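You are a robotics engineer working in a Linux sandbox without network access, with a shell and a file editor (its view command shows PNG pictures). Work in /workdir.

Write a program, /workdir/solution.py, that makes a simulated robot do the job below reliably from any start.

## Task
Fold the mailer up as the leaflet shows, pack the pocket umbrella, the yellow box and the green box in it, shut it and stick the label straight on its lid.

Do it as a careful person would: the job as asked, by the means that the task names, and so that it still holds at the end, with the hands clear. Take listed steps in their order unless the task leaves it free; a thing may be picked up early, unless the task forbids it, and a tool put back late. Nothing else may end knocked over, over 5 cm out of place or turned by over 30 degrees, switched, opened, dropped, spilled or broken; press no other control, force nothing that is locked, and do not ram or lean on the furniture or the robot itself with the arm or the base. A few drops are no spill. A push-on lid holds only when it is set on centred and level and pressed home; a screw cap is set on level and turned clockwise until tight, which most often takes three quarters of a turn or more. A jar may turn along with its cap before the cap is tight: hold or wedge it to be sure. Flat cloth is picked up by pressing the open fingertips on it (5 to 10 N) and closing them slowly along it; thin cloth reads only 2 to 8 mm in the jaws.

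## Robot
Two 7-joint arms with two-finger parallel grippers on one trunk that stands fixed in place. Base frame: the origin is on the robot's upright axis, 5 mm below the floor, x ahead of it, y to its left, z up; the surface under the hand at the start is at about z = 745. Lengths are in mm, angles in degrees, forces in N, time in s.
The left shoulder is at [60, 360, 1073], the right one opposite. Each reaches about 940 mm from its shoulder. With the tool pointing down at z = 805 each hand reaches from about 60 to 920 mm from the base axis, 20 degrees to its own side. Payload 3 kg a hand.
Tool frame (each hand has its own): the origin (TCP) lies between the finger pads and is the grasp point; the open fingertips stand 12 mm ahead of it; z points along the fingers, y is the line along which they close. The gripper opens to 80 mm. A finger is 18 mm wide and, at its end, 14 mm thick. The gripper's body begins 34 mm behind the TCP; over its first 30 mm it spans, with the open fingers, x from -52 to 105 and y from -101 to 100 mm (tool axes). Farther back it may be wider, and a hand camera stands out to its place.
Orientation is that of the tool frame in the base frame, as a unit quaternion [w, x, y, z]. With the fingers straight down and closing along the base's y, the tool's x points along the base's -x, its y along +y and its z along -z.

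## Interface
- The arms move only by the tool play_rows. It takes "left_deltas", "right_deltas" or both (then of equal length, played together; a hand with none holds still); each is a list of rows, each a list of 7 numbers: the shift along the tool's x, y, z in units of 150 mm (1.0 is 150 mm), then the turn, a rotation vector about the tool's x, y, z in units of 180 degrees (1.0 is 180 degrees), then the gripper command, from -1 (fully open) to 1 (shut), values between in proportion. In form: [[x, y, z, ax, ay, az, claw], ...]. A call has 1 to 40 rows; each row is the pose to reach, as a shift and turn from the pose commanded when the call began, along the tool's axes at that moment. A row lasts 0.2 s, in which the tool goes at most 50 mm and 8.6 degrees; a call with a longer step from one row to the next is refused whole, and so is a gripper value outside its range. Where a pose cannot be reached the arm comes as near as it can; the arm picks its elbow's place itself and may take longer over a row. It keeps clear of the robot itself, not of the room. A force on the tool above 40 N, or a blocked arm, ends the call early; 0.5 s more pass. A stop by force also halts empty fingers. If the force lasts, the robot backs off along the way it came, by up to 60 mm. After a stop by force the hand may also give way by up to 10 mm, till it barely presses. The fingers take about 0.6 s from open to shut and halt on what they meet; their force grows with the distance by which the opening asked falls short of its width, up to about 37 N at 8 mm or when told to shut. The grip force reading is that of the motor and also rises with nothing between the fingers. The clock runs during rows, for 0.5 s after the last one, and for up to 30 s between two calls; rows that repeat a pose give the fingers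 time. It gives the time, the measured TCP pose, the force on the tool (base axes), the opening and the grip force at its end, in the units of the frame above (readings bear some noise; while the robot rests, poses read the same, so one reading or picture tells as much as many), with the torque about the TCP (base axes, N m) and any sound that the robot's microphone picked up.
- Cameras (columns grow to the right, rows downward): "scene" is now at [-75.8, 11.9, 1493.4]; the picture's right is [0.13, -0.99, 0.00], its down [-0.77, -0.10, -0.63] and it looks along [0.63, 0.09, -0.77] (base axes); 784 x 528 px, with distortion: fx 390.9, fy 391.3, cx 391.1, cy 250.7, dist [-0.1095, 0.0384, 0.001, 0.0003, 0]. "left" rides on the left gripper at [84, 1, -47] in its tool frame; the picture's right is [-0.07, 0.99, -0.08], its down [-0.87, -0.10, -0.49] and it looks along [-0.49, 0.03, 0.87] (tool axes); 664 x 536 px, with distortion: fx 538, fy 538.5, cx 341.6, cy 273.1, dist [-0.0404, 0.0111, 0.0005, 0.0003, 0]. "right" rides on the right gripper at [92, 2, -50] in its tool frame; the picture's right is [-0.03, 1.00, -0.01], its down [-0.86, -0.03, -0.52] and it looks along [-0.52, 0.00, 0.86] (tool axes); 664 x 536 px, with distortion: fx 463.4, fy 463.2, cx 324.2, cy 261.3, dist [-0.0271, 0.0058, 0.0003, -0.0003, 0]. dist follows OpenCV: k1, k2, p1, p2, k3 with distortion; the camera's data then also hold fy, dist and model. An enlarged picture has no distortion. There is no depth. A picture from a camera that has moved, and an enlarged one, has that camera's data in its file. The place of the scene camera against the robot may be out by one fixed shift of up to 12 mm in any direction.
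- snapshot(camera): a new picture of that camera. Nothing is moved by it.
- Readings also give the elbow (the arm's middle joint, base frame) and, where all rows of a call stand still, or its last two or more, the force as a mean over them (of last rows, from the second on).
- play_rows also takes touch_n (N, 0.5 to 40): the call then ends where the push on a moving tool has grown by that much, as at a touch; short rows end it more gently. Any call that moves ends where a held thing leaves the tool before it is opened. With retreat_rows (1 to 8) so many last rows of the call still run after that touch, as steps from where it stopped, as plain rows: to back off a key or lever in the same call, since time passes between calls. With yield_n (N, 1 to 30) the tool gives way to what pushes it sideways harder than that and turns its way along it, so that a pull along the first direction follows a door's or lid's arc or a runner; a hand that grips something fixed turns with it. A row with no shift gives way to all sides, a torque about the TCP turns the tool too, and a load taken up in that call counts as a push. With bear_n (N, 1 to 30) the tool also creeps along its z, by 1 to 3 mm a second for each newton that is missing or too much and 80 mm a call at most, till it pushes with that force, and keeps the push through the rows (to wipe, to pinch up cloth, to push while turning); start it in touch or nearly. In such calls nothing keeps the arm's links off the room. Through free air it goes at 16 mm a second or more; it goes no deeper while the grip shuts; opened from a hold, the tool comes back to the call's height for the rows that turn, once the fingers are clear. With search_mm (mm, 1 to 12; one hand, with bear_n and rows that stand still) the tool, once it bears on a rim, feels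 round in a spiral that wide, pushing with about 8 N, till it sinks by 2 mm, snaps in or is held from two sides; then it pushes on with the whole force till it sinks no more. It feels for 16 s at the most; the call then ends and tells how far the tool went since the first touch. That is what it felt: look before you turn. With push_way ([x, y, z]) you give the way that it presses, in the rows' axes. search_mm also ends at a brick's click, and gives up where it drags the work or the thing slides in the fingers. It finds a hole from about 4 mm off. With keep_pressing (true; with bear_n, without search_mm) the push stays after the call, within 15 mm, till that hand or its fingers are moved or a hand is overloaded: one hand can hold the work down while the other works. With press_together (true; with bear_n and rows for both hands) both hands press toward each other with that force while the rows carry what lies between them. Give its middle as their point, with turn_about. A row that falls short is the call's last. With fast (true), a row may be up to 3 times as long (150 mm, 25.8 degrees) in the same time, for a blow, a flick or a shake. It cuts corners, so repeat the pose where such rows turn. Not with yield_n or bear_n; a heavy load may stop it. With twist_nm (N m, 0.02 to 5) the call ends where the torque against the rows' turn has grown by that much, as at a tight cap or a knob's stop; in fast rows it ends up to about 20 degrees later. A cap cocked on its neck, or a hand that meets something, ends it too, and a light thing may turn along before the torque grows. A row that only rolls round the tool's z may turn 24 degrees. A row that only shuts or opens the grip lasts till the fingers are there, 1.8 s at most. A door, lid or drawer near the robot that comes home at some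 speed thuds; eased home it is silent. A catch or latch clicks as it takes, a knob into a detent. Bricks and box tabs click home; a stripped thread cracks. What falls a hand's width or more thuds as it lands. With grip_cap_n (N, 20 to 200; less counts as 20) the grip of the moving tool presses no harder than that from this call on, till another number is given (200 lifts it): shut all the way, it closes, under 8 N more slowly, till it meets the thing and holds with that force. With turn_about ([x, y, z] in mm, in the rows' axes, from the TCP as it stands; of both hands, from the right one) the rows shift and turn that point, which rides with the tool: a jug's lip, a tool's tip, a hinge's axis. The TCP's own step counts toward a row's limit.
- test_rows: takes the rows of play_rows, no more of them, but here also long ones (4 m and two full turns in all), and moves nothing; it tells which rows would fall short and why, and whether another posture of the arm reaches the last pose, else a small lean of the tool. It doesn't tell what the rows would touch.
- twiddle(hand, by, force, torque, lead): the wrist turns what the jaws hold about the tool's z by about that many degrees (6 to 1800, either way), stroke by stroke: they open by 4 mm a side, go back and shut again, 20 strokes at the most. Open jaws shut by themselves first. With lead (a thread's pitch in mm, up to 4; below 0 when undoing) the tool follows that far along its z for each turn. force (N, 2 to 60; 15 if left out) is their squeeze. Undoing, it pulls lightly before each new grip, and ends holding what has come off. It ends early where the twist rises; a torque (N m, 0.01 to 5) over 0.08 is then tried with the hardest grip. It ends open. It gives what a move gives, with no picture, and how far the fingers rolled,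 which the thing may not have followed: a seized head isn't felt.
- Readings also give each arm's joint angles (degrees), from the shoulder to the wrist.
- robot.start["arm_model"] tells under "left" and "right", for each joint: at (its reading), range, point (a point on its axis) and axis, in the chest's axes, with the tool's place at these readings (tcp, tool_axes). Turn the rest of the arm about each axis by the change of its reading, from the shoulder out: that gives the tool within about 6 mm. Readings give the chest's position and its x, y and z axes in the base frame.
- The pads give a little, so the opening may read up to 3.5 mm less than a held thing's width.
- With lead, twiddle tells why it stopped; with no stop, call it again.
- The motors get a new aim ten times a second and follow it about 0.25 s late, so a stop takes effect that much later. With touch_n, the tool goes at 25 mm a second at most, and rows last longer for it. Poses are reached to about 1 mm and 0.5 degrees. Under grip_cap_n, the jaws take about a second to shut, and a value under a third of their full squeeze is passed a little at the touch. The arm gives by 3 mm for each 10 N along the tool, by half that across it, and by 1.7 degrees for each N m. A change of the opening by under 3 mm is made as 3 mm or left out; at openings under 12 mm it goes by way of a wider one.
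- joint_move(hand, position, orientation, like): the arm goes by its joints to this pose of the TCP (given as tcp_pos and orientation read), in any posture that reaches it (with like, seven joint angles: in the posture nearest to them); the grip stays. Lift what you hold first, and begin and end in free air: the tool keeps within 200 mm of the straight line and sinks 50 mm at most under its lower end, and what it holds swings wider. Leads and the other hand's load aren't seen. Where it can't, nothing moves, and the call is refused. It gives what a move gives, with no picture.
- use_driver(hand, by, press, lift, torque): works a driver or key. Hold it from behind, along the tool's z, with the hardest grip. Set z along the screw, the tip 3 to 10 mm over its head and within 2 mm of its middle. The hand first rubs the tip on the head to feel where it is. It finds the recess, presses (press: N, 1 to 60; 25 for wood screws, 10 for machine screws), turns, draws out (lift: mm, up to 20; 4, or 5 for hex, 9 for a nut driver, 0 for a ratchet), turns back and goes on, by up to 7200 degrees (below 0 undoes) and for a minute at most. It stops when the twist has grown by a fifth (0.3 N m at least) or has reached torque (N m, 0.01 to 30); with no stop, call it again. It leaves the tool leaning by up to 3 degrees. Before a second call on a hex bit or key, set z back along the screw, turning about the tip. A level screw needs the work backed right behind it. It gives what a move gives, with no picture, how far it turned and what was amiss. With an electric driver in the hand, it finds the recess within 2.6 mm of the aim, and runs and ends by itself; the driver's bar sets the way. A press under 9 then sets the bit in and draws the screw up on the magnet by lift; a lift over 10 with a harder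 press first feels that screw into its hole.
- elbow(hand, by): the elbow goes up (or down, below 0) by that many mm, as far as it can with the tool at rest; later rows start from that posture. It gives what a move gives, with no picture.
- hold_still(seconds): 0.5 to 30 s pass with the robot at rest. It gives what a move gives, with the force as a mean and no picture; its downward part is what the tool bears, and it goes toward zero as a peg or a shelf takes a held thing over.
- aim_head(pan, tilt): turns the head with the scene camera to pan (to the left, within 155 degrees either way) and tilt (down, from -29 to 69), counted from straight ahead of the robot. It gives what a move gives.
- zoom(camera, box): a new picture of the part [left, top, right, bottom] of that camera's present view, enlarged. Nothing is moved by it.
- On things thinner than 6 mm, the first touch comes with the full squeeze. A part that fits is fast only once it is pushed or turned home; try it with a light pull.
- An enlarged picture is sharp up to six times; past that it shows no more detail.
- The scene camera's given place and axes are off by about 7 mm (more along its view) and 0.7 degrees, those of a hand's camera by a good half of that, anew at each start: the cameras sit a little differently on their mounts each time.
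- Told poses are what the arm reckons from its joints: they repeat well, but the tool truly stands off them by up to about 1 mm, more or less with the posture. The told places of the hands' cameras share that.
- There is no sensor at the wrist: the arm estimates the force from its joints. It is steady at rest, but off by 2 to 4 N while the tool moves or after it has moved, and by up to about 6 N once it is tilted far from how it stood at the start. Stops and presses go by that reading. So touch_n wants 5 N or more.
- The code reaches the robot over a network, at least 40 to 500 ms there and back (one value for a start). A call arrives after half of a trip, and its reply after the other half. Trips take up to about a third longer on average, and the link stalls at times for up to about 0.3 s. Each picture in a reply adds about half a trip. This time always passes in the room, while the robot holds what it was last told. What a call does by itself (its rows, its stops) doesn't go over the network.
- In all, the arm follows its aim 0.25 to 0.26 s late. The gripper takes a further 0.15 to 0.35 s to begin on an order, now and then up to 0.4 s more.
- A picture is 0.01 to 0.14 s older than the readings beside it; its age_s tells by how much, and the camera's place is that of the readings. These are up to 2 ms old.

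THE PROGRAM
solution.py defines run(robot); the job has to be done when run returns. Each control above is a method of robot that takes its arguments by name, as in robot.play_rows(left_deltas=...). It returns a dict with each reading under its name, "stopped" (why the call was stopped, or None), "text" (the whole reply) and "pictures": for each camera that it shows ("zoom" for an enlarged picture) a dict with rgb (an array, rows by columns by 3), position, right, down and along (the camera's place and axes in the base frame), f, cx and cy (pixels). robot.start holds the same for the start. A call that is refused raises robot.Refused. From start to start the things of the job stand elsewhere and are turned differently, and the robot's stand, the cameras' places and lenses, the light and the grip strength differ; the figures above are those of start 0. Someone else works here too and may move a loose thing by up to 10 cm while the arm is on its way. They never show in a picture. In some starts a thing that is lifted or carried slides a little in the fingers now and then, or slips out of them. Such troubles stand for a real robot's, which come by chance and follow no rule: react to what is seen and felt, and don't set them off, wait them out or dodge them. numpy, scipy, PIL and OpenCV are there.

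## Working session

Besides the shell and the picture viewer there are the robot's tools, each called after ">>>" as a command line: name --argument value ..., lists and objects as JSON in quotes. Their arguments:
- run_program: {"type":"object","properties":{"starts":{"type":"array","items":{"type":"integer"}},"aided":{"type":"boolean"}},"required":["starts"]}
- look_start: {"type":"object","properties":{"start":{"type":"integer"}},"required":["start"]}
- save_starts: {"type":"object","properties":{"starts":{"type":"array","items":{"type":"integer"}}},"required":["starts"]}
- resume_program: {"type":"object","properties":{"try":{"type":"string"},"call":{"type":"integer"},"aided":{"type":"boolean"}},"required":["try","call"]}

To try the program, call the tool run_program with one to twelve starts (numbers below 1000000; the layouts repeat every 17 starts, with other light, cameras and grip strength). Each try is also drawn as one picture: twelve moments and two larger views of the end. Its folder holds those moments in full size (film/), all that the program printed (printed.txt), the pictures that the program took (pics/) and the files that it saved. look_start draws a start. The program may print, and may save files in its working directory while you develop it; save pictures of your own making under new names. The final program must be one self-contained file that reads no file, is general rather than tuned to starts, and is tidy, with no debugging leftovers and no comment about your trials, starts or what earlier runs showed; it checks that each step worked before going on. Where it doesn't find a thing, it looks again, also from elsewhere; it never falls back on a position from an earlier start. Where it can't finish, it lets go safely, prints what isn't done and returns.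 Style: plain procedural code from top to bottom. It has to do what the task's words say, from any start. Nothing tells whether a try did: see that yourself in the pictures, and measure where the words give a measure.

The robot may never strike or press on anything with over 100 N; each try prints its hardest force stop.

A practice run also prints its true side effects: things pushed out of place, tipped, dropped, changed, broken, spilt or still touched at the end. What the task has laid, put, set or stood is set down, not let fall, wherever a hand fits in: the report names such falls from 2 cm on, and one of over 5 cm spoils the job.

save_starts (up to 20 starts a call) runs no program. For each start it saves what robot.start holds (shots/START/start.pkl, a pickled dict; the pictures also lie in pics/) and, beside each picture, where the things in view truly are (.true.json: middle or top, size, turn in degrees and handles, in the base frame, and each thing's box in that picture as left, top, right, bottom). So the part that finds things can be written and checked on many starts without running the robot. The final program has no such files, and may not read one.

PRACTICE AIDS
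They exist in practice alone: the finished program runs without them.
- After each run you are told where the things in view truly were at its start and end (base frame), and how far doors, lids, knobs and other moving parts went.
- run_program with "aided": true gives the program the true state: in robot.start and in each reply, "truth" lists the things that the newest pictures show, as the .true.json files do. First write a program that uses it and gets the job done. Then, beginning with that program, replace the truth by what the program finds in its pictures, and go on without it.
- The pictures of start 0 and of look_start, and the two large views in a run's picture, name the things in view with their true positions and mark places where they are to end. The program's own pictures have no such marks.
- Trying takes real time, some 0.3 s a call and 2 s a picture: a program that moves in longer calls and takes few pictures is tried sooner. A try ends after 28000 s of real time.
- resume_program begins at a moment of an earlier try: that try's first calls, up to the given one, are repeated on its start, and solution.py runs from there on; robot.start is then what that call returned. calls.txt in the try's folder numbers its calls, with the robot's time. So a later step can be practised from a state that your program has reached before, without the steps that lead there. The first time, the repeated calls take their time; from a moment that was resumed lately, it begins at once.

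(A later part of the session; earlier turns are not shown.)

```bash
cd /workdir && cat src/22_mailer.py src/30_survey.py src/40_start.py
```

```text
# ---------------------------------------------------------------- seeing the mailer
# The mailer's frame: u to the right, v toward the lid, w up, from the table under the bottom panel's middle.

CARD, HALF_DEPTH, HALF_WIDTH, WALL, LID, WING_HINGE = 3.0, 61.6, 103.3, 58.0, 119.4, 91.7
BLANK_MIDDLE = np.array([0, 45, 0])


def rectangle(left, right, near, far):
    return np.array([(left, near), (right, near), (right, far), (left, far)], float)


def list_panels():
    """Each panel's parent, a point and the axis of its crease, and its outline in the flat blank."""
    flap = [(87.5, 239), (87.5, 269.5), (84.5, 280.5), (76.5, 288), (66, 291)]
    ear = [(100, 65), (157.7, 65), (157.7, 101.5), (133, 115.5), (100, 117.5)]
    wing = [(92, 123), (100, 123), (111, 128.5), (119, 136), (126.5, 146), (134.5, 159), (141, 172), (141, 215), (92, 233)]
    panels = {"bottom": ("table", (0, 0), X, rectangle(-HALF_WIDTH, HALF_WIDTH, -HALF_DEPTH, HALF_DEPTH)),
              "front wall": ("bottom", (0, -HALF_DEPTH), -X, rectangle(-100, 100, -119.8, -HALF_DEPTH)),
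              "back wall": ("bottom", (0, HALF_DEPTH), X, rectangle(-100, 100, HALF_DEPTH, 119.6)),
              "lid": ("back wall", (0, 119.6), X, rectangle(-93, 93, 119.6, 239)),
              "flap": ("lid", (0, 239), X, np.array(flap + [(-u, v) for u, v in flap[::-1]]))}
    for hand, side in SIDE.items():
        for name, parent, crease, outline in (
                ("front ear", "front wall", 100, [(u, -v) for u, v in ear[::-1]]), ("back ear", "back wall", 100, ear),
                ("wing", "lid", WING_HINGE, wing), ("outer wall", "bottom", HALF_WIDTH, rectangle(HALF_WIDTH, 161.5, -63.3, 63.3)),
                ("wall top", hand + " outer wall", 161.3, rectangle(161.3, 168, -59.5, 59.5)),
                ("inner wall", hand + " wall top", 168, [(168, -59.5), (224.5, -56.3), (224.5, 56.3), (168, 59.5)])):
            panels[f"{hand} {name}"] = parent, (side * crease, 0), -side * Y, (np.array(outline) * [side, 1])[::side]
    return panels


PANELS = list_panels()
RIMS = {name: along_outline(panel[3], 5, 1.5) for name, panel in PANELS.items()}


def panel_frames(frame, folds):
    """The frames of the panels' middle planes."""
    frames = {"table": frame @ pose(CARD / 2 * Z)}
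    for name, (parent, crease, axis, _) in PANELS.items():
        frames[name] = frames[parent] @ about([*crease, 0], axis, folds[name]) if name in folds else frames[parent]
    return frames


def rims(view, frames):
    """Points on all panels' edges, and the directions in which the camera sees past them."""
    points = np.vstack([carry(frames[name], rim[0]) for name, rim in RIMS.items()])
    normals = np.vstack([rim[1] @ frames[name][:3, :3].T for name, rim in RIMS.items()])
    faces = np.vstack([np.tile(frames[name][:3, 2], (len(rim[0]), 1)) for name, rim in RIMS.items()])
    outward = np.cross(np.cross(faces, normals), points - view["pose"][:3, 3])
    outward *= (np.copysign(1, np.sum(outward * normals, 1)) / norm(outward, axis=1))[:, None]
    return points + faces * np.copysign(CARD / 2, np.sum(outward * faces, 1))[:, None], outward


def on_silhouette(view, frames):
    covered = np.zeros(view["tone"].shape[:2], np.uint8)
    for name, (*_, outline) in PANELS.items():
        corners = project(view, carry(frames[name], np.c_[outline, np.zeros(len(outline))]))
        cv2.fillPoly(covered, [np.round(corners).astype(np.int32)], 1)
    points, outward = rims(view, frames)
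    hidden, seen = sample(view, covered, points + outward * [[[4]], [[7]]])
    return seen.all(0) & ~hidden.any(0)


def mailer_edges(view, frames, reach):
    """Which rim points show against the background, at which pixels, and how many should."""
    expected = np.flatnonzero(on_silhouette(view, frames))
    if len(expected) < 10:
        raise Trouble("the mailer is out of view")
    points, outward = rims(view, frames)
    pixels, falls = find_edges(view, warmth(view), points[expected], outward[expected], reach)
    return expected[falls > 0.04], pixels[falls > 0.04], len(expected)


def rim_misfit(view, frames, edges):
    points, outward = rims(view, frames)
    return misfit(view, points[edges[0]], outward[edges[0]], edges[1])


def fit_mailer(views, frame, freedom, folds={}, loose=(), reaches=(14, 8, 4, 3)):
    """Fits the mailer's pose, within a freedom in mm and degrees, and its loose folds.

    Also gives the share of the silhouette that then fits."""
    def unpack(numbers):
        return frame @ nudge(numbers[:6] * freedom), {**folds, **{name: folds.get(name, 0) + 20 * change
                                                                  for name, change in zip(loose, numbers[6:])}}

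    def errors(numbers):
        frames = panel_frames(*unpack(numbers))
        return np.concatenate([rim_misfit(view, frames, found) for view, found in zip(views, edges)])

    numbers = np.zeros(6 + len(loose))
    for reach in reaches:
        edges = [mailer_edges(view, panel_frames(*unpack(numbers)), reach) for view in views]
        numbers = least_squares(lambda trial: np.r_[errors(trial), trial], numbers, loss="cauchy", f_scale=reach / 4,
                                max_nfev=15).x
    return *unpack(numbers), np.sum(abs(errors(numbers)) < 1.5) / sum(found[2] for found in edges)


def from_above(view, image, frame, xs, ys):
    return sample(view, image, carry(frame, np.stack(np.broadcast_arrays(xs[:, None], ys, 0), -1)))


def search_blank(view, height):
    """The flat blank's rough pose: where its outline agrees best with the picture's edges."""
    xs, ys = np.arange(100, 1100, 4.0), np.arange(-700, 700, 4.0)
    image, seen = from_above(view, warmth(view), pose(height * Z), xs, ys)
    slope = np.stack(np.gradient(blurred(image, 1.2)), -1) * seen[..., None]
    slope /= np.hypot(norm(slope, axis=2), 0.02)[..., None]
    found = []
    for turn in range(0, 360, 4):
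        shape = np.zeros((135, 135), np.float32)
        for *_, outline in PANELS.values():
            cells = (outline - BLANK_MIDDLE[:2]) @ rot(Z, turn)[:2, :2].T / 4 + 67
            cv2.fillPoly(shape, [np.round(cells[:, ::-1]).astype(np.int32)], 1)
        _, score, _, (column, row) = cv2.minMaxLoc(cv2.matchTemplate(slope, np.stack(np.gradient(shape), -1), cv2.TM_CCORR))
        found.append((score, xs[row + 67], ys[column + 67], height, turn))
    return flat_pose(*max(found)[1:]) @ pose(-BLANK_MIDDLE)


def fit_cameras(views, frame, height_doubt):
    """Fits the cameras' mounts and the flat blank's pose to several views of it."""
    edges = [mailer_edges(view, panel_frames(fit_mailer([view], frame, [15, 15, 15, 1, 1, 3], reaches=(25, 14, 8, 4))[0], {}), 3)
             for view in views]
    doubt = {"scene": [10, 10, 14, 0.7, 0.7, 0.7], "left": [4, 4, 4, 0.4, 0.4, 0.4], "right": [4, 4, 4, 0.4, 0.4, 0.4]}

    def unpack(numbers):
        mounts = {camera: nudge(part * doubt[camera]) for camera, part in zip(doubt, numbers[4:].reshape(3, 6))}
        return frame @ flat_pose(*numbers[:4] * [30, 30, height_doubt, 3]), mounts

    def errors(numbers):
        blank, mounts = unpack(numbers)
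        return np.concatenate([rim_misfit(dict(view, pose=view["told"] @ mounts[view["camera"]]), panel_frames(blank, {}), found)
                               for view, found in zip(views, edges)] + [numbers / 4] * 64)

    frame, state["mount"] = unpack(least_squares(errors, np.zeros(22), loss="soft_l1", max_nfev=30).x)
    return frame


# ---------------------------------------------------------------- looking round

def withdraw(*hands):
    """Takes hands up and out of the scene camera's view, into an easy posture."""
    both({hand: up(aim(hand), max(0, state["table"][2, 3] + 200 - aim(hand)[2, 3])) for hand in hands}, 45)
    for hand in hands:
        rest = pose([390, -440 * SIDE[hand], 1090], leaning(180 + 90 * SIDE[hand]))
        if any(gap(aim(hand), rest) > 5):
            swing(hand, rest, [5, -30, -15, 145, -10, 65, -90])


def feel(hand, goal, force=6):
    """Goes down slowly till the fingers touch, and tells how far above the goal that was."""
    if not go({hand: up(goal, -10)}, 2, touch_n=force):
        raise Trouble(f"the {hand} hand felt nothing under it")
    return measured(hand)[2, 3] - goal[2, 3] + 0.3 * reading(hand, "wrist_force")[2]


def find_blank():
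    """Finds the flat blank anywhere on the table."""
    state["scene"] = look("scene")
    rough = search_blank(state["scene"], state["table"][2, 3])
    return fit_mailer([look_at(carry(rough, BLANK_MIDDLE), 270)], rough, [20, 20, 0 if "tint" in state else 20, 0, 0, 5])[::2]


def calibrate():
    """Finds the blank and the table, and calibrates the cameras on the blank from several sides."""
    for head in (None, (0, 55), (20, 45), (-20, 45)):
        if head:
            state["robot"].aim_head(pan=head[0], tilt=head[1])
        blank, share = find_blank()
        if share > 0.45:
            break
    else:
        raise Trouble("the flat mailer was not found")
    middle = carry(blank, BLANK_MIDDLE)
    views, heights = [look_at(middle, 270)], []
    for hand, side in SIDE.items():
        for camera in 180 + side * np.array([120, 30, -60]):
            glide(hand, (pose(middle + [100 * cos(camera) - 40, 100 * sin(camera) - 60 * side, 280], leaning(camera)), 80))
            views.append(look(hand))
        blank = fit_cameras(views, blank, 15)
        spot = tip(leaning(180 + 45 * side), carry(blank, BLANK_MIDDLE) + [40, -40 * side, CARD])
        glide(hand, (up(spot, 22), 0))
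        heights.append(blank[2, 3] + feel(hand, spot))
        withdraw(hand)
    log("heights", heights)
    blank[2, 3] = np.mean(heights)
    state["box"] = fit_cameras(views, blank, 0)
    views = {camera: look(camera) for camera in state["mount"]}
    state["table"] = find_table(views["scene"], carry(state["box"], BLANK_MIDDLE))
    state["tint"] = {camera: table_tint(view) for camera, view in views.items()}


def nearest_hand(place):
    return "left" if place[1, 3] > state["box"][1, 3] else "right"


def find(name):
    """Finds a thing on the table with the scene camera or, failing that, with the hands' cameras."""
    found = fit_thing([look("scene")], name)
    if found:
        found = fit_thing([look_at(found[0][:3, 3] + 15 * Z, 130)], name, found[0][:3, 3])
    for aside in (None, 400, 200):
        for hand in HANDS:
            if not found:
                withdraw(hand)
                if aside:
                    glide(hand, state["table"] @ pose([300, -aside * SIDE[hand], 340], leaning(0)))
                found = fit_thing([look(hand)], name) or fit_thing([look("scene")], name)
                withdraw(hand)
    if not found:
        raise Trouble(f"the {name} was not found")
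    state["things"][name] = found
    return found


# ---------------------------------------------------------------- taking things up

def grasps(hand, name, packing):
    """The ways to take an item, as (cost, waypoints): along or across it, upright or leaning."""
    place, size = state["things"][name]
    middle = place[:3, 3] + (4 if name == "pocket umbrella" else size[2] - 15) * Z
    found = []
    for quarter in range(4):
        upright = leaning(heading(place[:3, 0]) + 90 * quarter)
        if quarter % 2 and name != "pocket umbrella":
            # One finger first slides the box a little, so that the other is sure to pass its far end.
            tilted, along = upright @ rot(X, 17), upright[:, 1]
            end = middle + along * size[0] / 2
            found.append((30, 80, [tip(tilted, end + 8 * along, 40), tip(tilted, end - 3 * along, 40),
                                   tip(upright, end - 3 * along, 40), tip(upright, middle - 3 * along)]))
        elif quarter % 2 == 0 and (name == "pocket umbrella" or not packing):
            for lean, tilt in [(0, 0)] if packing else [(0, 0), (20, 0), (35, 0), (-15, 0), (0, 20), (0, -20)]:
                grasp = tip(upright @ rot(Y, lean) @ rot(X, tilt), middle + 0.4 * abs(tilt) * Z)
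                found.append((abs(lean) + 3 * abs(tilt), size[1] + 26, [grasp]))
    others = [other for other in state["things"] if other != name]
    return min(found, key=lambda way: way[0] + 0.1 * abs(twist(hand, way[2][0])) + 10 * max(abs(twist(hand, way[2][0])) - 140, 0)
               + 20 * max(8 - hand_clearance(way[2], others), 0))[1:]


def turn_to(hand, goal):
    """Waypoints to a pose that turn the hand the way its wrist allows."""
    start = aim(hand)
    halfway = between(start, goal, 0.5)
    if abs(twist(hand, goal) - twist(hand, start)) > 120:
        halfway = pose(halfway[:3, 3], leaning(0))
        halfway = pose(halfway[:3, 3], leaning((twist(hand, start) + twist(hand, goal)) / 2 - twist(hand, halfway)))
    return [halfway, goal]


def take(hand, name, packing):
    """Looks at an item from close by, grips it, and tells how wide the grip is."""
    for attempt in range(4):
        expected = state["things"][name][0][:3, 3]
        opening, way = grasps(hand, name, packing)
        over = pose(expected + 175 * Z, leaning(heading(way[-1][:3, 0]))) @ pose(20 * X)
        glide(hand, [(waypoint, 80) for waypoint in turn_to(hand, over)])
        views = [look(hand), look_at(expected, 130)]
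        keep(name[:5], views)
        found = fit_thing(views, name, expected) or fit_thing(views[:1], name, expected)
        state["things"][name] = found or find(name)
        opening, way = grasps(hand, name, packing)
        if norm(state["things"][name][0][:3, 3] - expected) < 25:
            break
    check_item(name)
    glide(hand, turn_to(hand, up(way[0], 100)) + [(up(way[0], 35), opening)])
    move(hand, way[0], 6, touch_n=12)
    move(hand, way, 6, 3)
    width = jaws(hand, 0, grip_cap_n=20)
    if abs(width - state["things"][name][1][0 if len(way) > 1 else 1]) > 9:
        raise Trouble(f"the {name} is not in the fingers")
    return width


def park(name, turning):
    hand = nearest_hand(state["things"][name][0])
    width = take(hand, name, False)
    place, size = state["things"][name]
    spot, grasp = parking_place(hand, name, turning), aim(hand)
    goal = spot @ inv(place) @ grasp
    low = clearance(*footprint("label feeder"), np.linspace(place[:3, 3], spot[:3, 3], 20))[0] > size[0] / 2 + 30
    height = 42 if low else 95
    move(hand, [up(grasp, height), up(goal, height), up(goal, 12)], 25)
    go({hand: up(goal, 0.5)}, 4, touch_n=8)
    jaws(hand, min(width + 20, 80))
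    glide(hand, up(aim(hand), 130))
    state["things"][name] = spot, size
    check_item(name)


def clear_room():
    for attempt in range(6):
        blocking = [name for name in ITEMS if room_for(name, state["things"][name][0], True) < 5]
        if not blocking:
            return
        log("park", blocking)
        park(blocking[-1], True)


# ---------------------------------------------------------------- turning the blank

def in_corner(corner, quarter, clear=0):
    """The shut fingers standing in the corner between an ear and a side wall, in the mailer's frame."""
    half = np.array([9, 13.8] if quarter % 2 == 0 else [13.8, 9])
    return tip(leaning(90 * quarter), np.r_[corner * ([159.5, 63.5] + half + clear), 0.7])


def plan_stroke(route):
    """The right hand's corner, with the left hand opposite, that takes the blank farthest along its route."""
    strokes = []
    for corner in np.array([(1, 1), (1, -1), (-1, 1), (-1, -1)]):
        slants = np.array([abs(wrap(heading(frame[:2, :2] @ (corner * [170, 75])) + 90)) for frame in route])
        count = np.argmax(np.r_[slants, 180] > 72)
        strokes.append((count - slants[:count].max(initial=0) / 100, count, corner))
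    _, count, corner = max(strokes, key=lambda stroke: stroke[0])
    return route[:count], corner


def push_blank(route):
    """Slides the blank between two fingers in opposite corners."""
    route, corner = plan_stroke(route)
    corners, quarters = {hand: corner * SIDE[hand] for hand in HANDS}, {}
    for hand in HANDS:
        def cost(quarter):
            poses = [route[0] @ in_corner(corners[hand], quarter, 7)] + [frame @ in_corner(corners[hand], quarter) for frame in route]
            turned = max(abs(twist(hand, tool)) for tool in poses)
            return turned + 30 * max(turned - 150, 0) + 20 * max(10 - hand_clearance(poses, ["label feeder"]), 0)
        quarters[hand] = min(range(4), key=cost)
        log(hand, corners[hand], quarters[hand], [int(cost(q)) for q in range(4)])

    def stand(hand, frame, clear=0, height=0):
        return up(frame @ in_corner(corners[hand], quarters[hand], clear), height)

    both({hand: [(waypoint, 0) for waypoint in turn_to(hand, stand(hand, route[0], 7, 120))] for hand in HANDS}, 45, 8)
    both({hand: stand(hand, route[0], 7, 30) for hand in HANDS}, 30)
    both({hand: [stand(hand, route[0], 7, 8), stand(hand, route[0], 6), stand(hand, route[0])] for hand in HANDS}, 4)
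    both({hand: [stand(hand, frame) for frame in route] for hand in HANDS}, 18, 6)
    both({hand: [stand(hand, route[-1], 3), stand(hand, route[-1], 4, 8), stand(hand, route[-1], 4, 120)] for hand in HANDS}, 40)
    log("   aimed", flat_numbers(route[-1]))


def turn_blank():
    for attempt in range(7):
        withdraw(*HANDS)
        state["box"], share = find_blank()
        check_box("blank", share)
        if share < 0.45:
            raise Trouble("the flat mailer was lost from sight")
        route = blank_route()
        depth, aside, _, turn = flat_numbers(inv(route[-1] @ pose(np.zeros(3), rot(Z, 90))) @ state["box"])
        if abs(depth) < 5 and abs(aside) < 15 and abs(turn + 90) < 2.5:
            return
        push_blank(route)
    raise Trouble("the blank could not be turned")
```

```bash
cd /workdir && cat src/24_things.py src/35_room.py src/50_fold.py
```

```text
# ---------------------------------------------------------------- seeing the table and what stands on it

ITEMS = ("pocket umbrella", "yellow box", "green box")
SIZES = {"pocket umbrella": (145, 43, 25), "yellow box": (62, 36, 22), "green box": (70, 37, 24), "label feeder": (119, 107, 73)}
LABEL = rectangle(-30, 30, -45, 45)
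TABLE = rectangle(4, 590, -595, 595)


def find_table(view, near):
    """The table's frame: the middle of its front edge, x inward."""
    def falls(turn):
        image, seen = from_above(view, view["tone"][..., 2].copy(), flat_pose(*near, turn), xs, ys)
        return [np.clip(slope, -0.3, 0.3) * seen for slope in np.gradient(blurred(image, 0.7))]

    xs, ys = np.arange(-450, 300, 2.0), np.arange(-900, 900, 2.0)
    turn = max(np.arange(-20, 20, 0.5), key=lambda turn: falls(turn)[0][:, 200:700].sum(1).max())
    inward, leftward = falls(turn)
    front = inward[:, 200:700].sum(1).argmax()
    ends = np.mean(np.clip(blurred(leftward, 1.5), -0.03, 0.03)[front + 5:front + 220], 0)
    return flat_pose(*near, turn) @ pose([xs[front], ys[np.argmax(ends[:300] - ends[600:]) + 300], 0])


def region(view, frame, outline):
    """The part of a picture that shows a level outline."""
    mask = np.zeros(view["tone"].shape[:2], np.uint8)
    return cv2.fillPoly(mask, [np.round(project(view, carry(frame, along_outline(outline, 10)[0]))).astype(np.int32)], 1) > 0


def table_top(view):
    return region(view, state["table"], TABLE)


def table_tint(view):
    """The colour that the bare table has in this camera."""
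    tones = view["tone"][table_top(view)]
    tint = np.median(tones[tones[:, 2] > np.percentile(tones[:, 2], 40)], 0)
    return tint - tint.mean()


def colour_of(view, name):
    """How much each pixel looks like this thing; 1 is about half way from the table's colour to the thing's."""
    red, green, blue = np.moveaxis(blurred(view["tone"], 0.8) - state["tint"][view["camera"]], 2, 0)
    if name == "yellow box":
        return ((red + green) / 2 - blue) / 0.52
    if name == "green box":
        return (green - red) / 0.29 * (green > blue - 0.05)
    return (blue - red + 0.6 * (np.percentile(green[table_top(view)], 70) - green)) / 0.5


def blob_of(view, name, level, near):
    """The outline, in pixels, of the patch on the table that has this thing's colour and size, or None."""
    top, size = table_top(view), SIZES[name]
    if not top.any():
        return None
    patch = cv2.morphologyEx(((colour_of(view, name) > level) & top).astype(np.uint8), cv2.MORPH_OPEN, np.ones((3, 3)))
    joined = cv2.morphologyEx(patch, cv2.MORPH_CLOSE, np.ones((5, 5)))
    blobs = []
    for contour in cv2.findContours(joined, cv2.RETR_EXTERNAL, cv2.CHAIN_APPROX_SIMPLE)[0]:
        hull = cv2.convexHull(contour)[:, 0]
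        middle = on_level(view, hull.mean(0), state["table"][2, 3])[0]
        model = project(view, middle + solid(name, size)).astype(np.float32)
        ratio = (cv2.contourArea(hull) + 1) / (cv2.contourArea(cv2.convexHull(model)) + 1)
        if 0.5 < ratio < 1.8 and in_picture(view, hull).all() and (near is None or norm(middle - near) < 150):
            blobs.append((abs(np.log(ratio)), hull))
    return min(blobs, key=lambda blob: blob[0])[1] if blobs else None


def solid(name, size):
    """Points whose convex hull is the thing."""
    section = [(-1, -1), (-1, 1), (1, -1), (1, 1)]
    if name == "pocket umbrella":
        section = [(y * across, z * high) for y, z in section for across, high in ((1, 0.3), (0.8, 0.8), (0.3, 1))]
    return np.array([(x, y, z + 1) for x in (-1, 1) for y, z in section]) * size / 2


def fit_solid(name, sights):
    """Fits a thing's place, turn and size to its outlines in some views."""
    size, height = np.array(SIZES[name]), state["table"][2, 3]
    ways = np.array([cos(np.arange(0, 360, 7.5)), sin(np.arange(0, 360, 7.5))])

    def errors(numbers):
        points = carry(flat_pose(*numbers[:2], height, numbers[2]), solid(name, numbers[3:]))
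        return np.concatenate([((project(view, points) @ ways).max(0) - (hull @ ways).max(0) - 0.7)
                               * norm(points[0] - view["pose"][:3, 3]) / view["focal"][0] for view, hull in sights]
                              + [15 * (numbers[3:] / size - 1)])

    middle = on_level(sights[0][0], sights[0][1].mean(0), height + size[2] / 2)[0]
    return min((least_squares(errors, np.r_[middle[:2], turn, size], loss="soft_l1", max_nfev=20) for turn in range(0, 180, 45)),
               key=lambda fit: fit.cost)


def fit_thing(views, name, near=None):
    """A thing's pose on the table and its size, from the views that show it whole, or None."""
    found = []
    for level in (1, 0.8, 1.25):
        sights = [(view, hull) for view in views for hull in [blob_of(view, name, level, near)] if hull is not None]
        if sights:
            fit = fit_solid(name, sights)
            found.append((max(np.std(fit.fun) / 3.5, *abs(fit.x[3:] / SIZES[name] - 1) / [0.25, 0.35, 0.45]), *fit.x))
            if min(found)[0] < 0.5:
                break
    state["debug"] = min(found) if found else None
    if not found or min(found)[0] > 1:
        return None
    _, x, y, turn, *size = min(found)
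    return flat_pose(x, y, state["table"][2, 3], turn), np.array(size)


def fit_label(views, frame, freedom):
    """Fits the label's pose to its edges against what it lies on. Also gives the share of them that fit."""
    def errors(numbers):
        trial = frame @ flat_pose(*numbers * freedom)
        return np.concatenate([misfit(view, carry(trial, points), normals @ trial[:3, :3].T, pixels)[falls > 0.15]
                               for view, (pixels, falls) in zip(views, edges)])

    points, normals = along_outline(LABEL, 3, 2)
    images = [cv2.morphologyEx(blurred(view["tone"][..., 2], 0.6), cv2.MORPH_CLOSE, np.ones((7, 7))) for view in views]
    numbers = np.zeros(4)
    for reach in (12, 6, 3):
        trial = frame @ flat_pose(*numbers * freedom)
        edges = [find_edges(view, image, carry(trial, points), normals @ trial[:3, :3].T, reach) for view, image in zip(views, images)]
        numbers = least_squares(lambda trial: np.r_[errors(trial), trial], numbers, loss="cauchy", f_scale=reach / 4).x
    return frame @ flat_pose(*numbers * freedom), np.sum(abs(errors(numbers)) < 1) / (len(points) * len(views))


def label_on_feeder(views, feeder):
    """The label's pose: its free end, toward -y, stands out over the feeder's front."""
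    tops = [feeder[0] @ flat_pose(0, 0, SIZES["label feeder"][2] + 1.5, turn) for turn in range(0, 360, 90)]
    top = max(tops, key=lambda top: from_above(views[0], brightness(views[0]), top, np.arange(-20, 21), np.arange(-45, -10))[0].mean())
    return fit_label(views, top @ pose(-43 * Y), [10, 10, len(views) - 1, 5])


# ---------------------------------------------------------------- room to work in
# Zones are rectangles (left, right, near, far) of the mailer's frame that the card or the hands sweep low down.

BLANK_ZONE = [(-229, 229, -62, 62), (-205, 205, -120, 120), (-142, 142, 120, 235), (-89, 89, 235, 292)]
CAGE_ZONE = BLANK_ZONE + [(-275, 275, -92, 92), (-193, 193, -180, 180)]
FOLD_ZONE = [(-274, 274, -180, 170), (-298, 298, -122, 40), (-395, 395, -45, 15)]
LID_ZONE = [(-255, 255, -80, 120), (-170, 170, -165, 240)]
LOW_ZONE = [(-240, 240, -165, 200), (-370, 370, -38, 8)]

HAND_POINTS = np.array([(x, y, z) for x in (-22, 22) for y in range(-101, 102, 20) for z in (-36, -70)]
                       + [(x, y, z) for x, z in ((-52, -42), (-52, -80), (75, -34), (105, -34), (105, -64)) for y in (-20, 20)]
                       + [(x, side * y, z) for x in (-10, 10) for side in (-1, 1) for y, z in ((20, 12), (53, 12), (70, -25))])


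def clearance(frames, zone, points):
    """How far the points stay outside a zone, for each of the zone's frames."""
    frames = np.reshape(frames, (-1, 4, 4))
    local = (points - frames[:, None, :3, 3]) @ frames[:, :3, :3]
    u, v = local[..., :1], local[..., 1:2]
    left, right, near, far = np.transpose(zone)
    return np.max([left - u, u - right, near - v, v - far], 0).min((1, 2))


def footprint(name):
    """A thing's frame and its zone in it."""
    place, size = state["things"][name]
    if name == "label feeder":
        return state["label"], [(-61, 61, -22, 98), (-31, 31, -46, 0)]
    return place, [(-size[0] / 2 - 2, size[0] / 2 + 2, -size[1] / 2 - 3, size[1] / 2 + 3)]


def rim_of(name):
    frame, zone = footprint(name)
    return carry(frame, np.vstack([np.r_[along_outline(rectangle(*part), 15)[0], np.c_[rectangle(*part), np.zeros(4)]]
                                   for part in zone]))


def hand_clearance(poses, names):
    """How far a hand at these poses stays from these things."""
    points = np.vstack([carry(tool, HAND_POINTS) for tool in poses])
    gaps = [50]
    for name in names:
        low = points[points[:, 2] < state["table"][2, 3] + SIZES[name][2] + 8]
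        if len(low):
            gaps.append(clearance(*footprint(name), low)[0])
    return min(gaps)


def strain(hand, wrists):
    """How far wrist positions lie outside the range in which the arm works well."""
    distance = norm(wrists - np.array([60, -360 * SIDE[hand], 1073]), axis=-1)
    return np.maximum(400 - distance, 0) + 3 * np.maximum(distance - 750, 0)


def twist(hand, tool):
    """How far a hand is turned about its fingers from the middle of its range."""
    return wrap(heading(tool[:3, 0]) - heading(tool[:3, 3] - [60, -360 * SIDE[hand], 0]) - 180 - 55 * SIDE[hand])


def work_place(zone, wrists):
    """The mailer's pose that keeps a zone off the feeder and suits both arms best."""
    table = state["table"]
    frames = np.array([flat_pose(*carry(table, [depth, aside, 0]), turn) for depth in range(90, 201, 10)
                       for aside in range(-200, 301, 10) for turn in range(-110, -69, 5)])
    cost = (0.3 * abs(frames[:, 0, 3] - 490) + (frames[:, 1, 3] / 16) ** 2 + 100 * abs(frames[:, 0, 0])
            + 20 * np.maximum(10 - clearance(frames, zone, rim_of("label feeder")), 0))
    for hand in HANDS:
        points = (np.array(wrists) * [SIDE[hand], 1, 1]) @ frames[:, :3, :3].transpose(0, 2, 1) + frames[:, None, :3, 3]
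        cost += strain(hand, points).max(1)
    return frames[cost.argmin()]


def blank_route():
    """Poses that turn the blank's lid away from the robot and leave its front edge just over the table's."""
    table, start = state["table"], inv(state["table"]) @ state["box"]
    corners = np.vstack([panel[3] for panel in PANELS.values()])
    first, turn = heading(start[:3, 0]), wrap(-90 - heading(start[:3, 0]))
    asides = carry(start, BLANK_MIDDLE)[1], carry(inv(table), [table[0, 3] + 100, 70, 0])[1]
    route = [state["box"]]
    for part in np.linspace(0, 1, int(abs(turn) / 5) + 4):
        turned = rot(Z, first + part * turn)
        depths = corners @ turned[0, :2]
        place = [184 - (depths.min() + depths.max()) / 2, np.interp(part, [0, 1], asides) - turned[1] @ BLANK_MIDDLE, 0]
        frames = np.array([table @ pose(place + shift * Y, turned) for shift in range(0, 400, 3)])
        route.append(frames[np.argmax(clearance(frames, CAGE_ZONE, rim_of("label feeder")) > 15)])
    return [between(route[0], route[1], part) for part in (0, 0.25, 0.5, 0.75)] + route[1:]


def plan_work():
    state["route"] = blank_route()
    state["places"] = {"folding": work_place(FOLD_ZONE, [(75, -62, 250), (390, -15, 200), (140, -100, 250)]),
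                       "packing": work_place(LID_ZONE, [(250, -50, 270), (300, 150, 230), (240, 270, 180), (0, -100, 270)])}


def room_for(name, place, turning):
    """How clear an item at this place is of the work, and how much room it leaves the hand that takes it."""
    rim = carry(place @ inv(state["things"][name][0]), rim_of(name))
    gaps = [clearance(list(state["places"].values()), LOW_ZONE, rim).min(),
            clearance(*footprint("label feeder"), place[None, :3, 3])[0] - 115]
    if turning:
        gaps.append(clearance(state["route"], BLANK_ZONE, rim).min())
    return min(gaps + [clearance(*footprint(other), rim)[0] - 20 for other in state["things"] if other != name])


def parking_place(hand, name, turning):
    """The nearest place on the hand's side where the item is out of the way."""
    place, size = state["things"][name]
    border = int(size[0] / 2) + 30
    spots = [carry(state["table"], [depth, -SIDE[hand] * aside, 0]) for aside in range(600 - border, 100, -20)
             for depth in range(border, (560 if aside > 330 + border else 440) - border, 20)]
    return min((pose(spot, place[:3, :3]) for spot in spots),
               key=lambda spot: 0.2 * gap(spot, place)[0] + strain(hand, spot[:3, 3] + 230 * Z)
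               + 10 * max(25 - room_for(name, spot, turning), 0))


# ---------------------------------------------------------------- folding the tray

def at(hand, u, v, w, camera=270, out=0, rear=0):
    """A tool pose on the hand's own side of the mailer, given as for the right side."""
    side = SIDE[hand]
    return state["box"] @ pose([side * u, v, w], leaning(270 + side * (camera - 270), side * out, rear))


def stroke(hand, keys):
    """Waypoints from rows of u, v, w, camera, out, rear, opening."""
    return [(at(hand, *key[:6]), key[6]) for key in keys]


def rolled(angle):
    """The bottom panel turned up about the back crease."""
    return about([0, HALF_DEPTH, 1.5], -X, angle)


def on_front_wall(hand, front, roll=0):
    """The pinch on the front wall, in the mailer's frame."""
    side = SIDE[hand]
    return (rolled(roll) @ about([0, -HALF_DEPTH, 1.5], -X, front)
            @ pose([side * 75, -HALF_DEPTH - 44, 1.5], axes(Y, side * X)))


def under_edge(roll, steep, depth, opening):
    """The right hand's lower finger as a ramp, reaching by a depth under the blank's front edge."""
    edge = carry(rolled(roll), [75, -119, 0])
    return state["box"] @ tip(rot(-X, steep) @ axes(Y, X), edge, opening / 2, 0, 12 - depth), opening


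def raise_walls():
    """Lifts the blank by its front edge and rolls it over the back crease, then turns the front wall up."""
    box = state["box"]
    under = [under_edge(*key) for key in [(0, 64, 9, 80), (2, 58, 10, 80), (5, 51, 11, 80), (10, 50, 18, 80), (15, 50, 18, 50)]
             + [(roll, 50, 18, 40) for roll in range(20, 46, 5)]]
    before = pose(-11 * box[:3, 1]) @ under[0][0]
    holding = [box @ tip(leaning(270, 0, 35), [-45, 102, w], 0, -8) for w in (120, 20, -2)]
    glide("left", [(waypoint, 80) for waypoint in turn_to("left", holding[0])] + holding[1:2])
    move("left", holding[2], 4)
    bear("left", 14)
    glide("right", [(at("right", 75, -90, 150, 360), 80), up(before, 60), up(before, 25)])
    move("right", [before] + under[:4], 5, 3)
    see('ramp', box)
    move("right", under[4:], 10)
    move("right", (box @ on_front_wall("right", 0, 50), 10), 6)
    pinch("right", "front wall")
    move("right", [box @ on_front_wall("right", 0, angle) for angle in range(55, 76, 5)], 15)
    glide("left", [back(aim("left"), 50), at("left", 230, 120, 130, 270, 15, 20), at("left", 300, 60, 150, 240, 25)])
    move("right", [box @ on_front_wall("right", 0, angle) for angle in range(80, 126, 5)], 15)
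    move("right", [box @ on_front_wall("right", max(0, 55 - angle), angle) for angle in range(120, -1, -5)], 20)
    move("right", [box @ on_front_wall("right", angle) for angle in range(60, 91, 5)])


def pinch(hand, panel):
    if not 1 < jaws(hand, 0, grip_cap_n=200) < 6:
        raise Trouble(f"the {panel} is not in the {hand} hand")


def slide_to(hand, place):
    """Draws the mailer over the table by the wall that the hand holds."""
    grasp = inv(state["box"]) @ aim(hand)
    move(hand, [between(state["box"], place, part) @ grasp for part in (0.25, 0.5, 0.75, 1)], 15, 3)
    state["box"] = place


BACK_EAR = [(150, 66, 26, 180, 42, 5, 80), (153, 56, 28, 180, 42, 5, 64), (154, 30, 41, 183, 39, 1, 59),
            (141, 14, 48, 187, 37, -4, 55), (119, 9, 52, 190, 34, -8, 50), (107, 23, 53, 218, 22, -7, 36),
            (89, 44, 52, 245, 9, -6, 22), (75, 58, 49, 265, 0, -5, 14)]
FRONT_EAR = [(140, -128), (146, -94), (137, -71), (112, -57), (89, -57), (75, -64), (64, -75)]


def fold_ears(hand):
    sweep = stroke(hand, BACK_EAR)
    glide(hand, [(at(hand, 215, 66, 110, 180, 42, 5), 80), at(hand, 180, 66, 50, 180, 42, 5)])
    move(hand, sweep[:1], 12)
    move(hand, sweep[1:5], 10)
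    move(hand, sweep[5:], 10)
    glide(hand, stroke(hand, [(70, 30, 75, 265, 0, -5, 14), (100, 0, 120, 280, 0, 0, 14), (140, -128, 100, 350, 0, 0, 60)]))
    move(hand, [at(hand, u, v, 44, 350) for u, v in FRONT_EAR], 12)
    glide(hand, [at(hand, 66, -62, 100, 350), at(hand, 150, -62, 130, 330)])


def tilt_up(holder, angle):
    """The holder's motion that tips the mailer up about the bottom edge on its own side."""
    side = SIDE[holder]
    return state["box"] @ about([side * HALF_WIDTH, 0, 0], side * Y, angle) @ inv(state["box"])


def outer_finger(hand, u, w, lean, opening):
    """The waypoint that puts the front edge of the outer finger's pad at (u, w)."""
    half = opening / 2
    return at(hand, u - half * cos(lean) + 12 * sin(lean), -15, w + half * sin(lean) + 12 * cos(lean), 270, lean), opening


def inner_finger(hand, u, w, lean, opening, thickness=0):
    """The waypoint that puts a front edge of the inner finger at (u, w)."""
    span = opening + thickness
    return outer_finger(hand, u + span * cos(lean), w - span * sin(lean), lean, opening)


def on_door(angle, radius):
    return HALF_WIDTH + radius * cos(angle) + 1.5 * sin(angle), 1.5 + radius * sin(angle) - 1.5 * cos(angle)


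def crease_door(hand):
    holder = OTHER[hand]
    level = aim(holder)
    glide(hand, [outer_finger(hand, 255, 90, 45, 80), outer_finger(hand, 250, 20, 45, 80)])
    move(holder, tilt_up(holder, 8) @ level, 10, 2)
    move(hand, outer_finger(hand, 208, 20, 45, 80), 10)
    move(holder, level, 10, 2)
    move(hand, [outer_finger(hand, *on_door(angle, 104), 45, 80) for angle in range(15, 81, 8)], 12)
    glide(hand, [outer_finger(hand, *on_door(angle, radius), 45, 80) for angle, radius in ((60, 104), (40, 104), (15, 150))])


def take_front_wall(hand):
    grasp = state["box"] @ on_front_wall(hand, 88)
    glide(hand, [at(hand, 240, -30, 160, 290, 25), (at(hand, 85, -HALF_DEPTH, 110, 360), 24)])
    move(hand, [up(grasp, 35), grasp], 15)
    pinch(hand, "front wall")


def leave_front_wall(hand):
    go({hand: measured(hand)})
    jaws(hand, 24)
    glide(hand, [up(aim(hand), 70), at(hand, 200, -40, 140, 290, 20)])


def hold_ears(hand):
    """Drags the back ear forward with the palm till it lies on both ears, which keeps the two walls up."""
    press = [back(at(hand, 126, v - 58.5, w, 382, -0.37 * lean, 0.93 * lean), -34) for v, w, lean in
             ((43, 77, 0), (43, 65, 1.5), (35, 63, 1.5), (27, 61, 1.5), (17, 58, 1.5), (9, 55, 1.7), (-1, 54, 1.8), (-1, 49.5, 2.5))]
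    glide(hand, [(up(press[0], 50), 0), press[0]], 15)
    move(hand, press, 4)
    see('straddle', state["box"])


def on_top(angle, radius):
    return HALF_WIDTH - radius * sin(angle) + 1.5 * cos(angle), 1.5 + WALL + radius * cos(angle) + 1.5 * sin(angle)


def roll_side(hand):
    """Raises the outer wall and rolls the inner wall over the ears, between the open fingers."""
    box = state["box"]
    glide(hand, [inner_finger(hand, 222, 130, 38, 46, 12), inner_finger(hand, 218, 58, 38, 46, 12)])
    move(hand, [inner_finger(hand, 190, 58, 38, 46, 12)]
         + [inner_finger(hand, *on_door(angle, max(82, 122 - angle / 2)), min(angle, 45), 46, 12) for angle in range(40, 91, 10)], 10)
    move(hand, [inner_finger(hand, *on_top(angle, 25), 45, 46, 12) for angle in (15, 30, 45)]
         + [inner_finger(hand, *on_top(angle, 18), 45, 46) for angle in (60, 72)], 4)
    see('roll', box)
    move(hand, [inner_finger(hand, 71, 68, 40, 46), inner_finger(hand, 60, 52, 25, 52), inner_finger(hand, 60, 34, 10, 48),
                inner_finger(hand, 68, 22, -3, 40)], 5, 3)
    see('roll', box)
    move(hand, [inner_finger(hand, 80, 23, 1, 27), inner_finger(hand, 85, 23, 2, 27)], 3, 2)
    see('roll', box)


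def lock_side(hand):
    """Squeezes the rolled wall, and presses it down with the palm, till its tabs click."""
    clicks = state["clicks"]
    for attempt in range(2):
        jaws(hand, 0, grip_cap_n=20)
        see('shut', state["box"])
        for lean in (5, -3, 6, -4, 7, -4):
            if reading(hand, "grip_width") < 11:
                break
            go({hand: at(hand, 99.5, -15, 33, 270, lean)}, 2, 2)
            see('rock', state["box"])
        go({hand: [at(hand, 99.5, -15, 30), at(hand, 99.5, -15, 19)]}, 2, 2)
        see('lock', state["box"])
        go({hand: at(hand, 99.5, -15, 28)}, 3)
        jaws(hand, 14)
        go({hand: at(hand, 99.5, -15, 17)}, 2)
        see('lock', state["box"])
        go({hand: at(hand, 99.5, -15, 30)}, 5)
        if state["clicks"] > clicks:
            break
    else:
        raise Trouble("the tabs did not click")
    jaws(hand, 30)
    glide(hand, [at(hand, 99, -15, 100), at(hand, 200, -30, 150, 290, 20)])


def fold_left_side():
    slide_to("right", state["places"]["folding"])
    see('slid', state["box"])
    fold_ears("left")
    crease_door("left")
    see('ears', state["box"])
    take_front_wall("left")
    leave_front_wall("right")
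    fold_ears("right")
    move("left", state["box"] @ on_front_wall("left", 88.5))
    see('ears', state["box"])
    hold_ears("right")
    leave_front_wall("left")
    roll_side("left")
    lock_side("left")


def fold_right_side():
    glide("right", [up(aim("right"), 70), at("right", 200, -40, 140, 290, 20)])
    take_front_wall("left")
    crease_door("right")
    roll_side("right")
    lock_side("right")
    slide_to("left", state["places"]["packing"])
    leave_front_wall("left")
```

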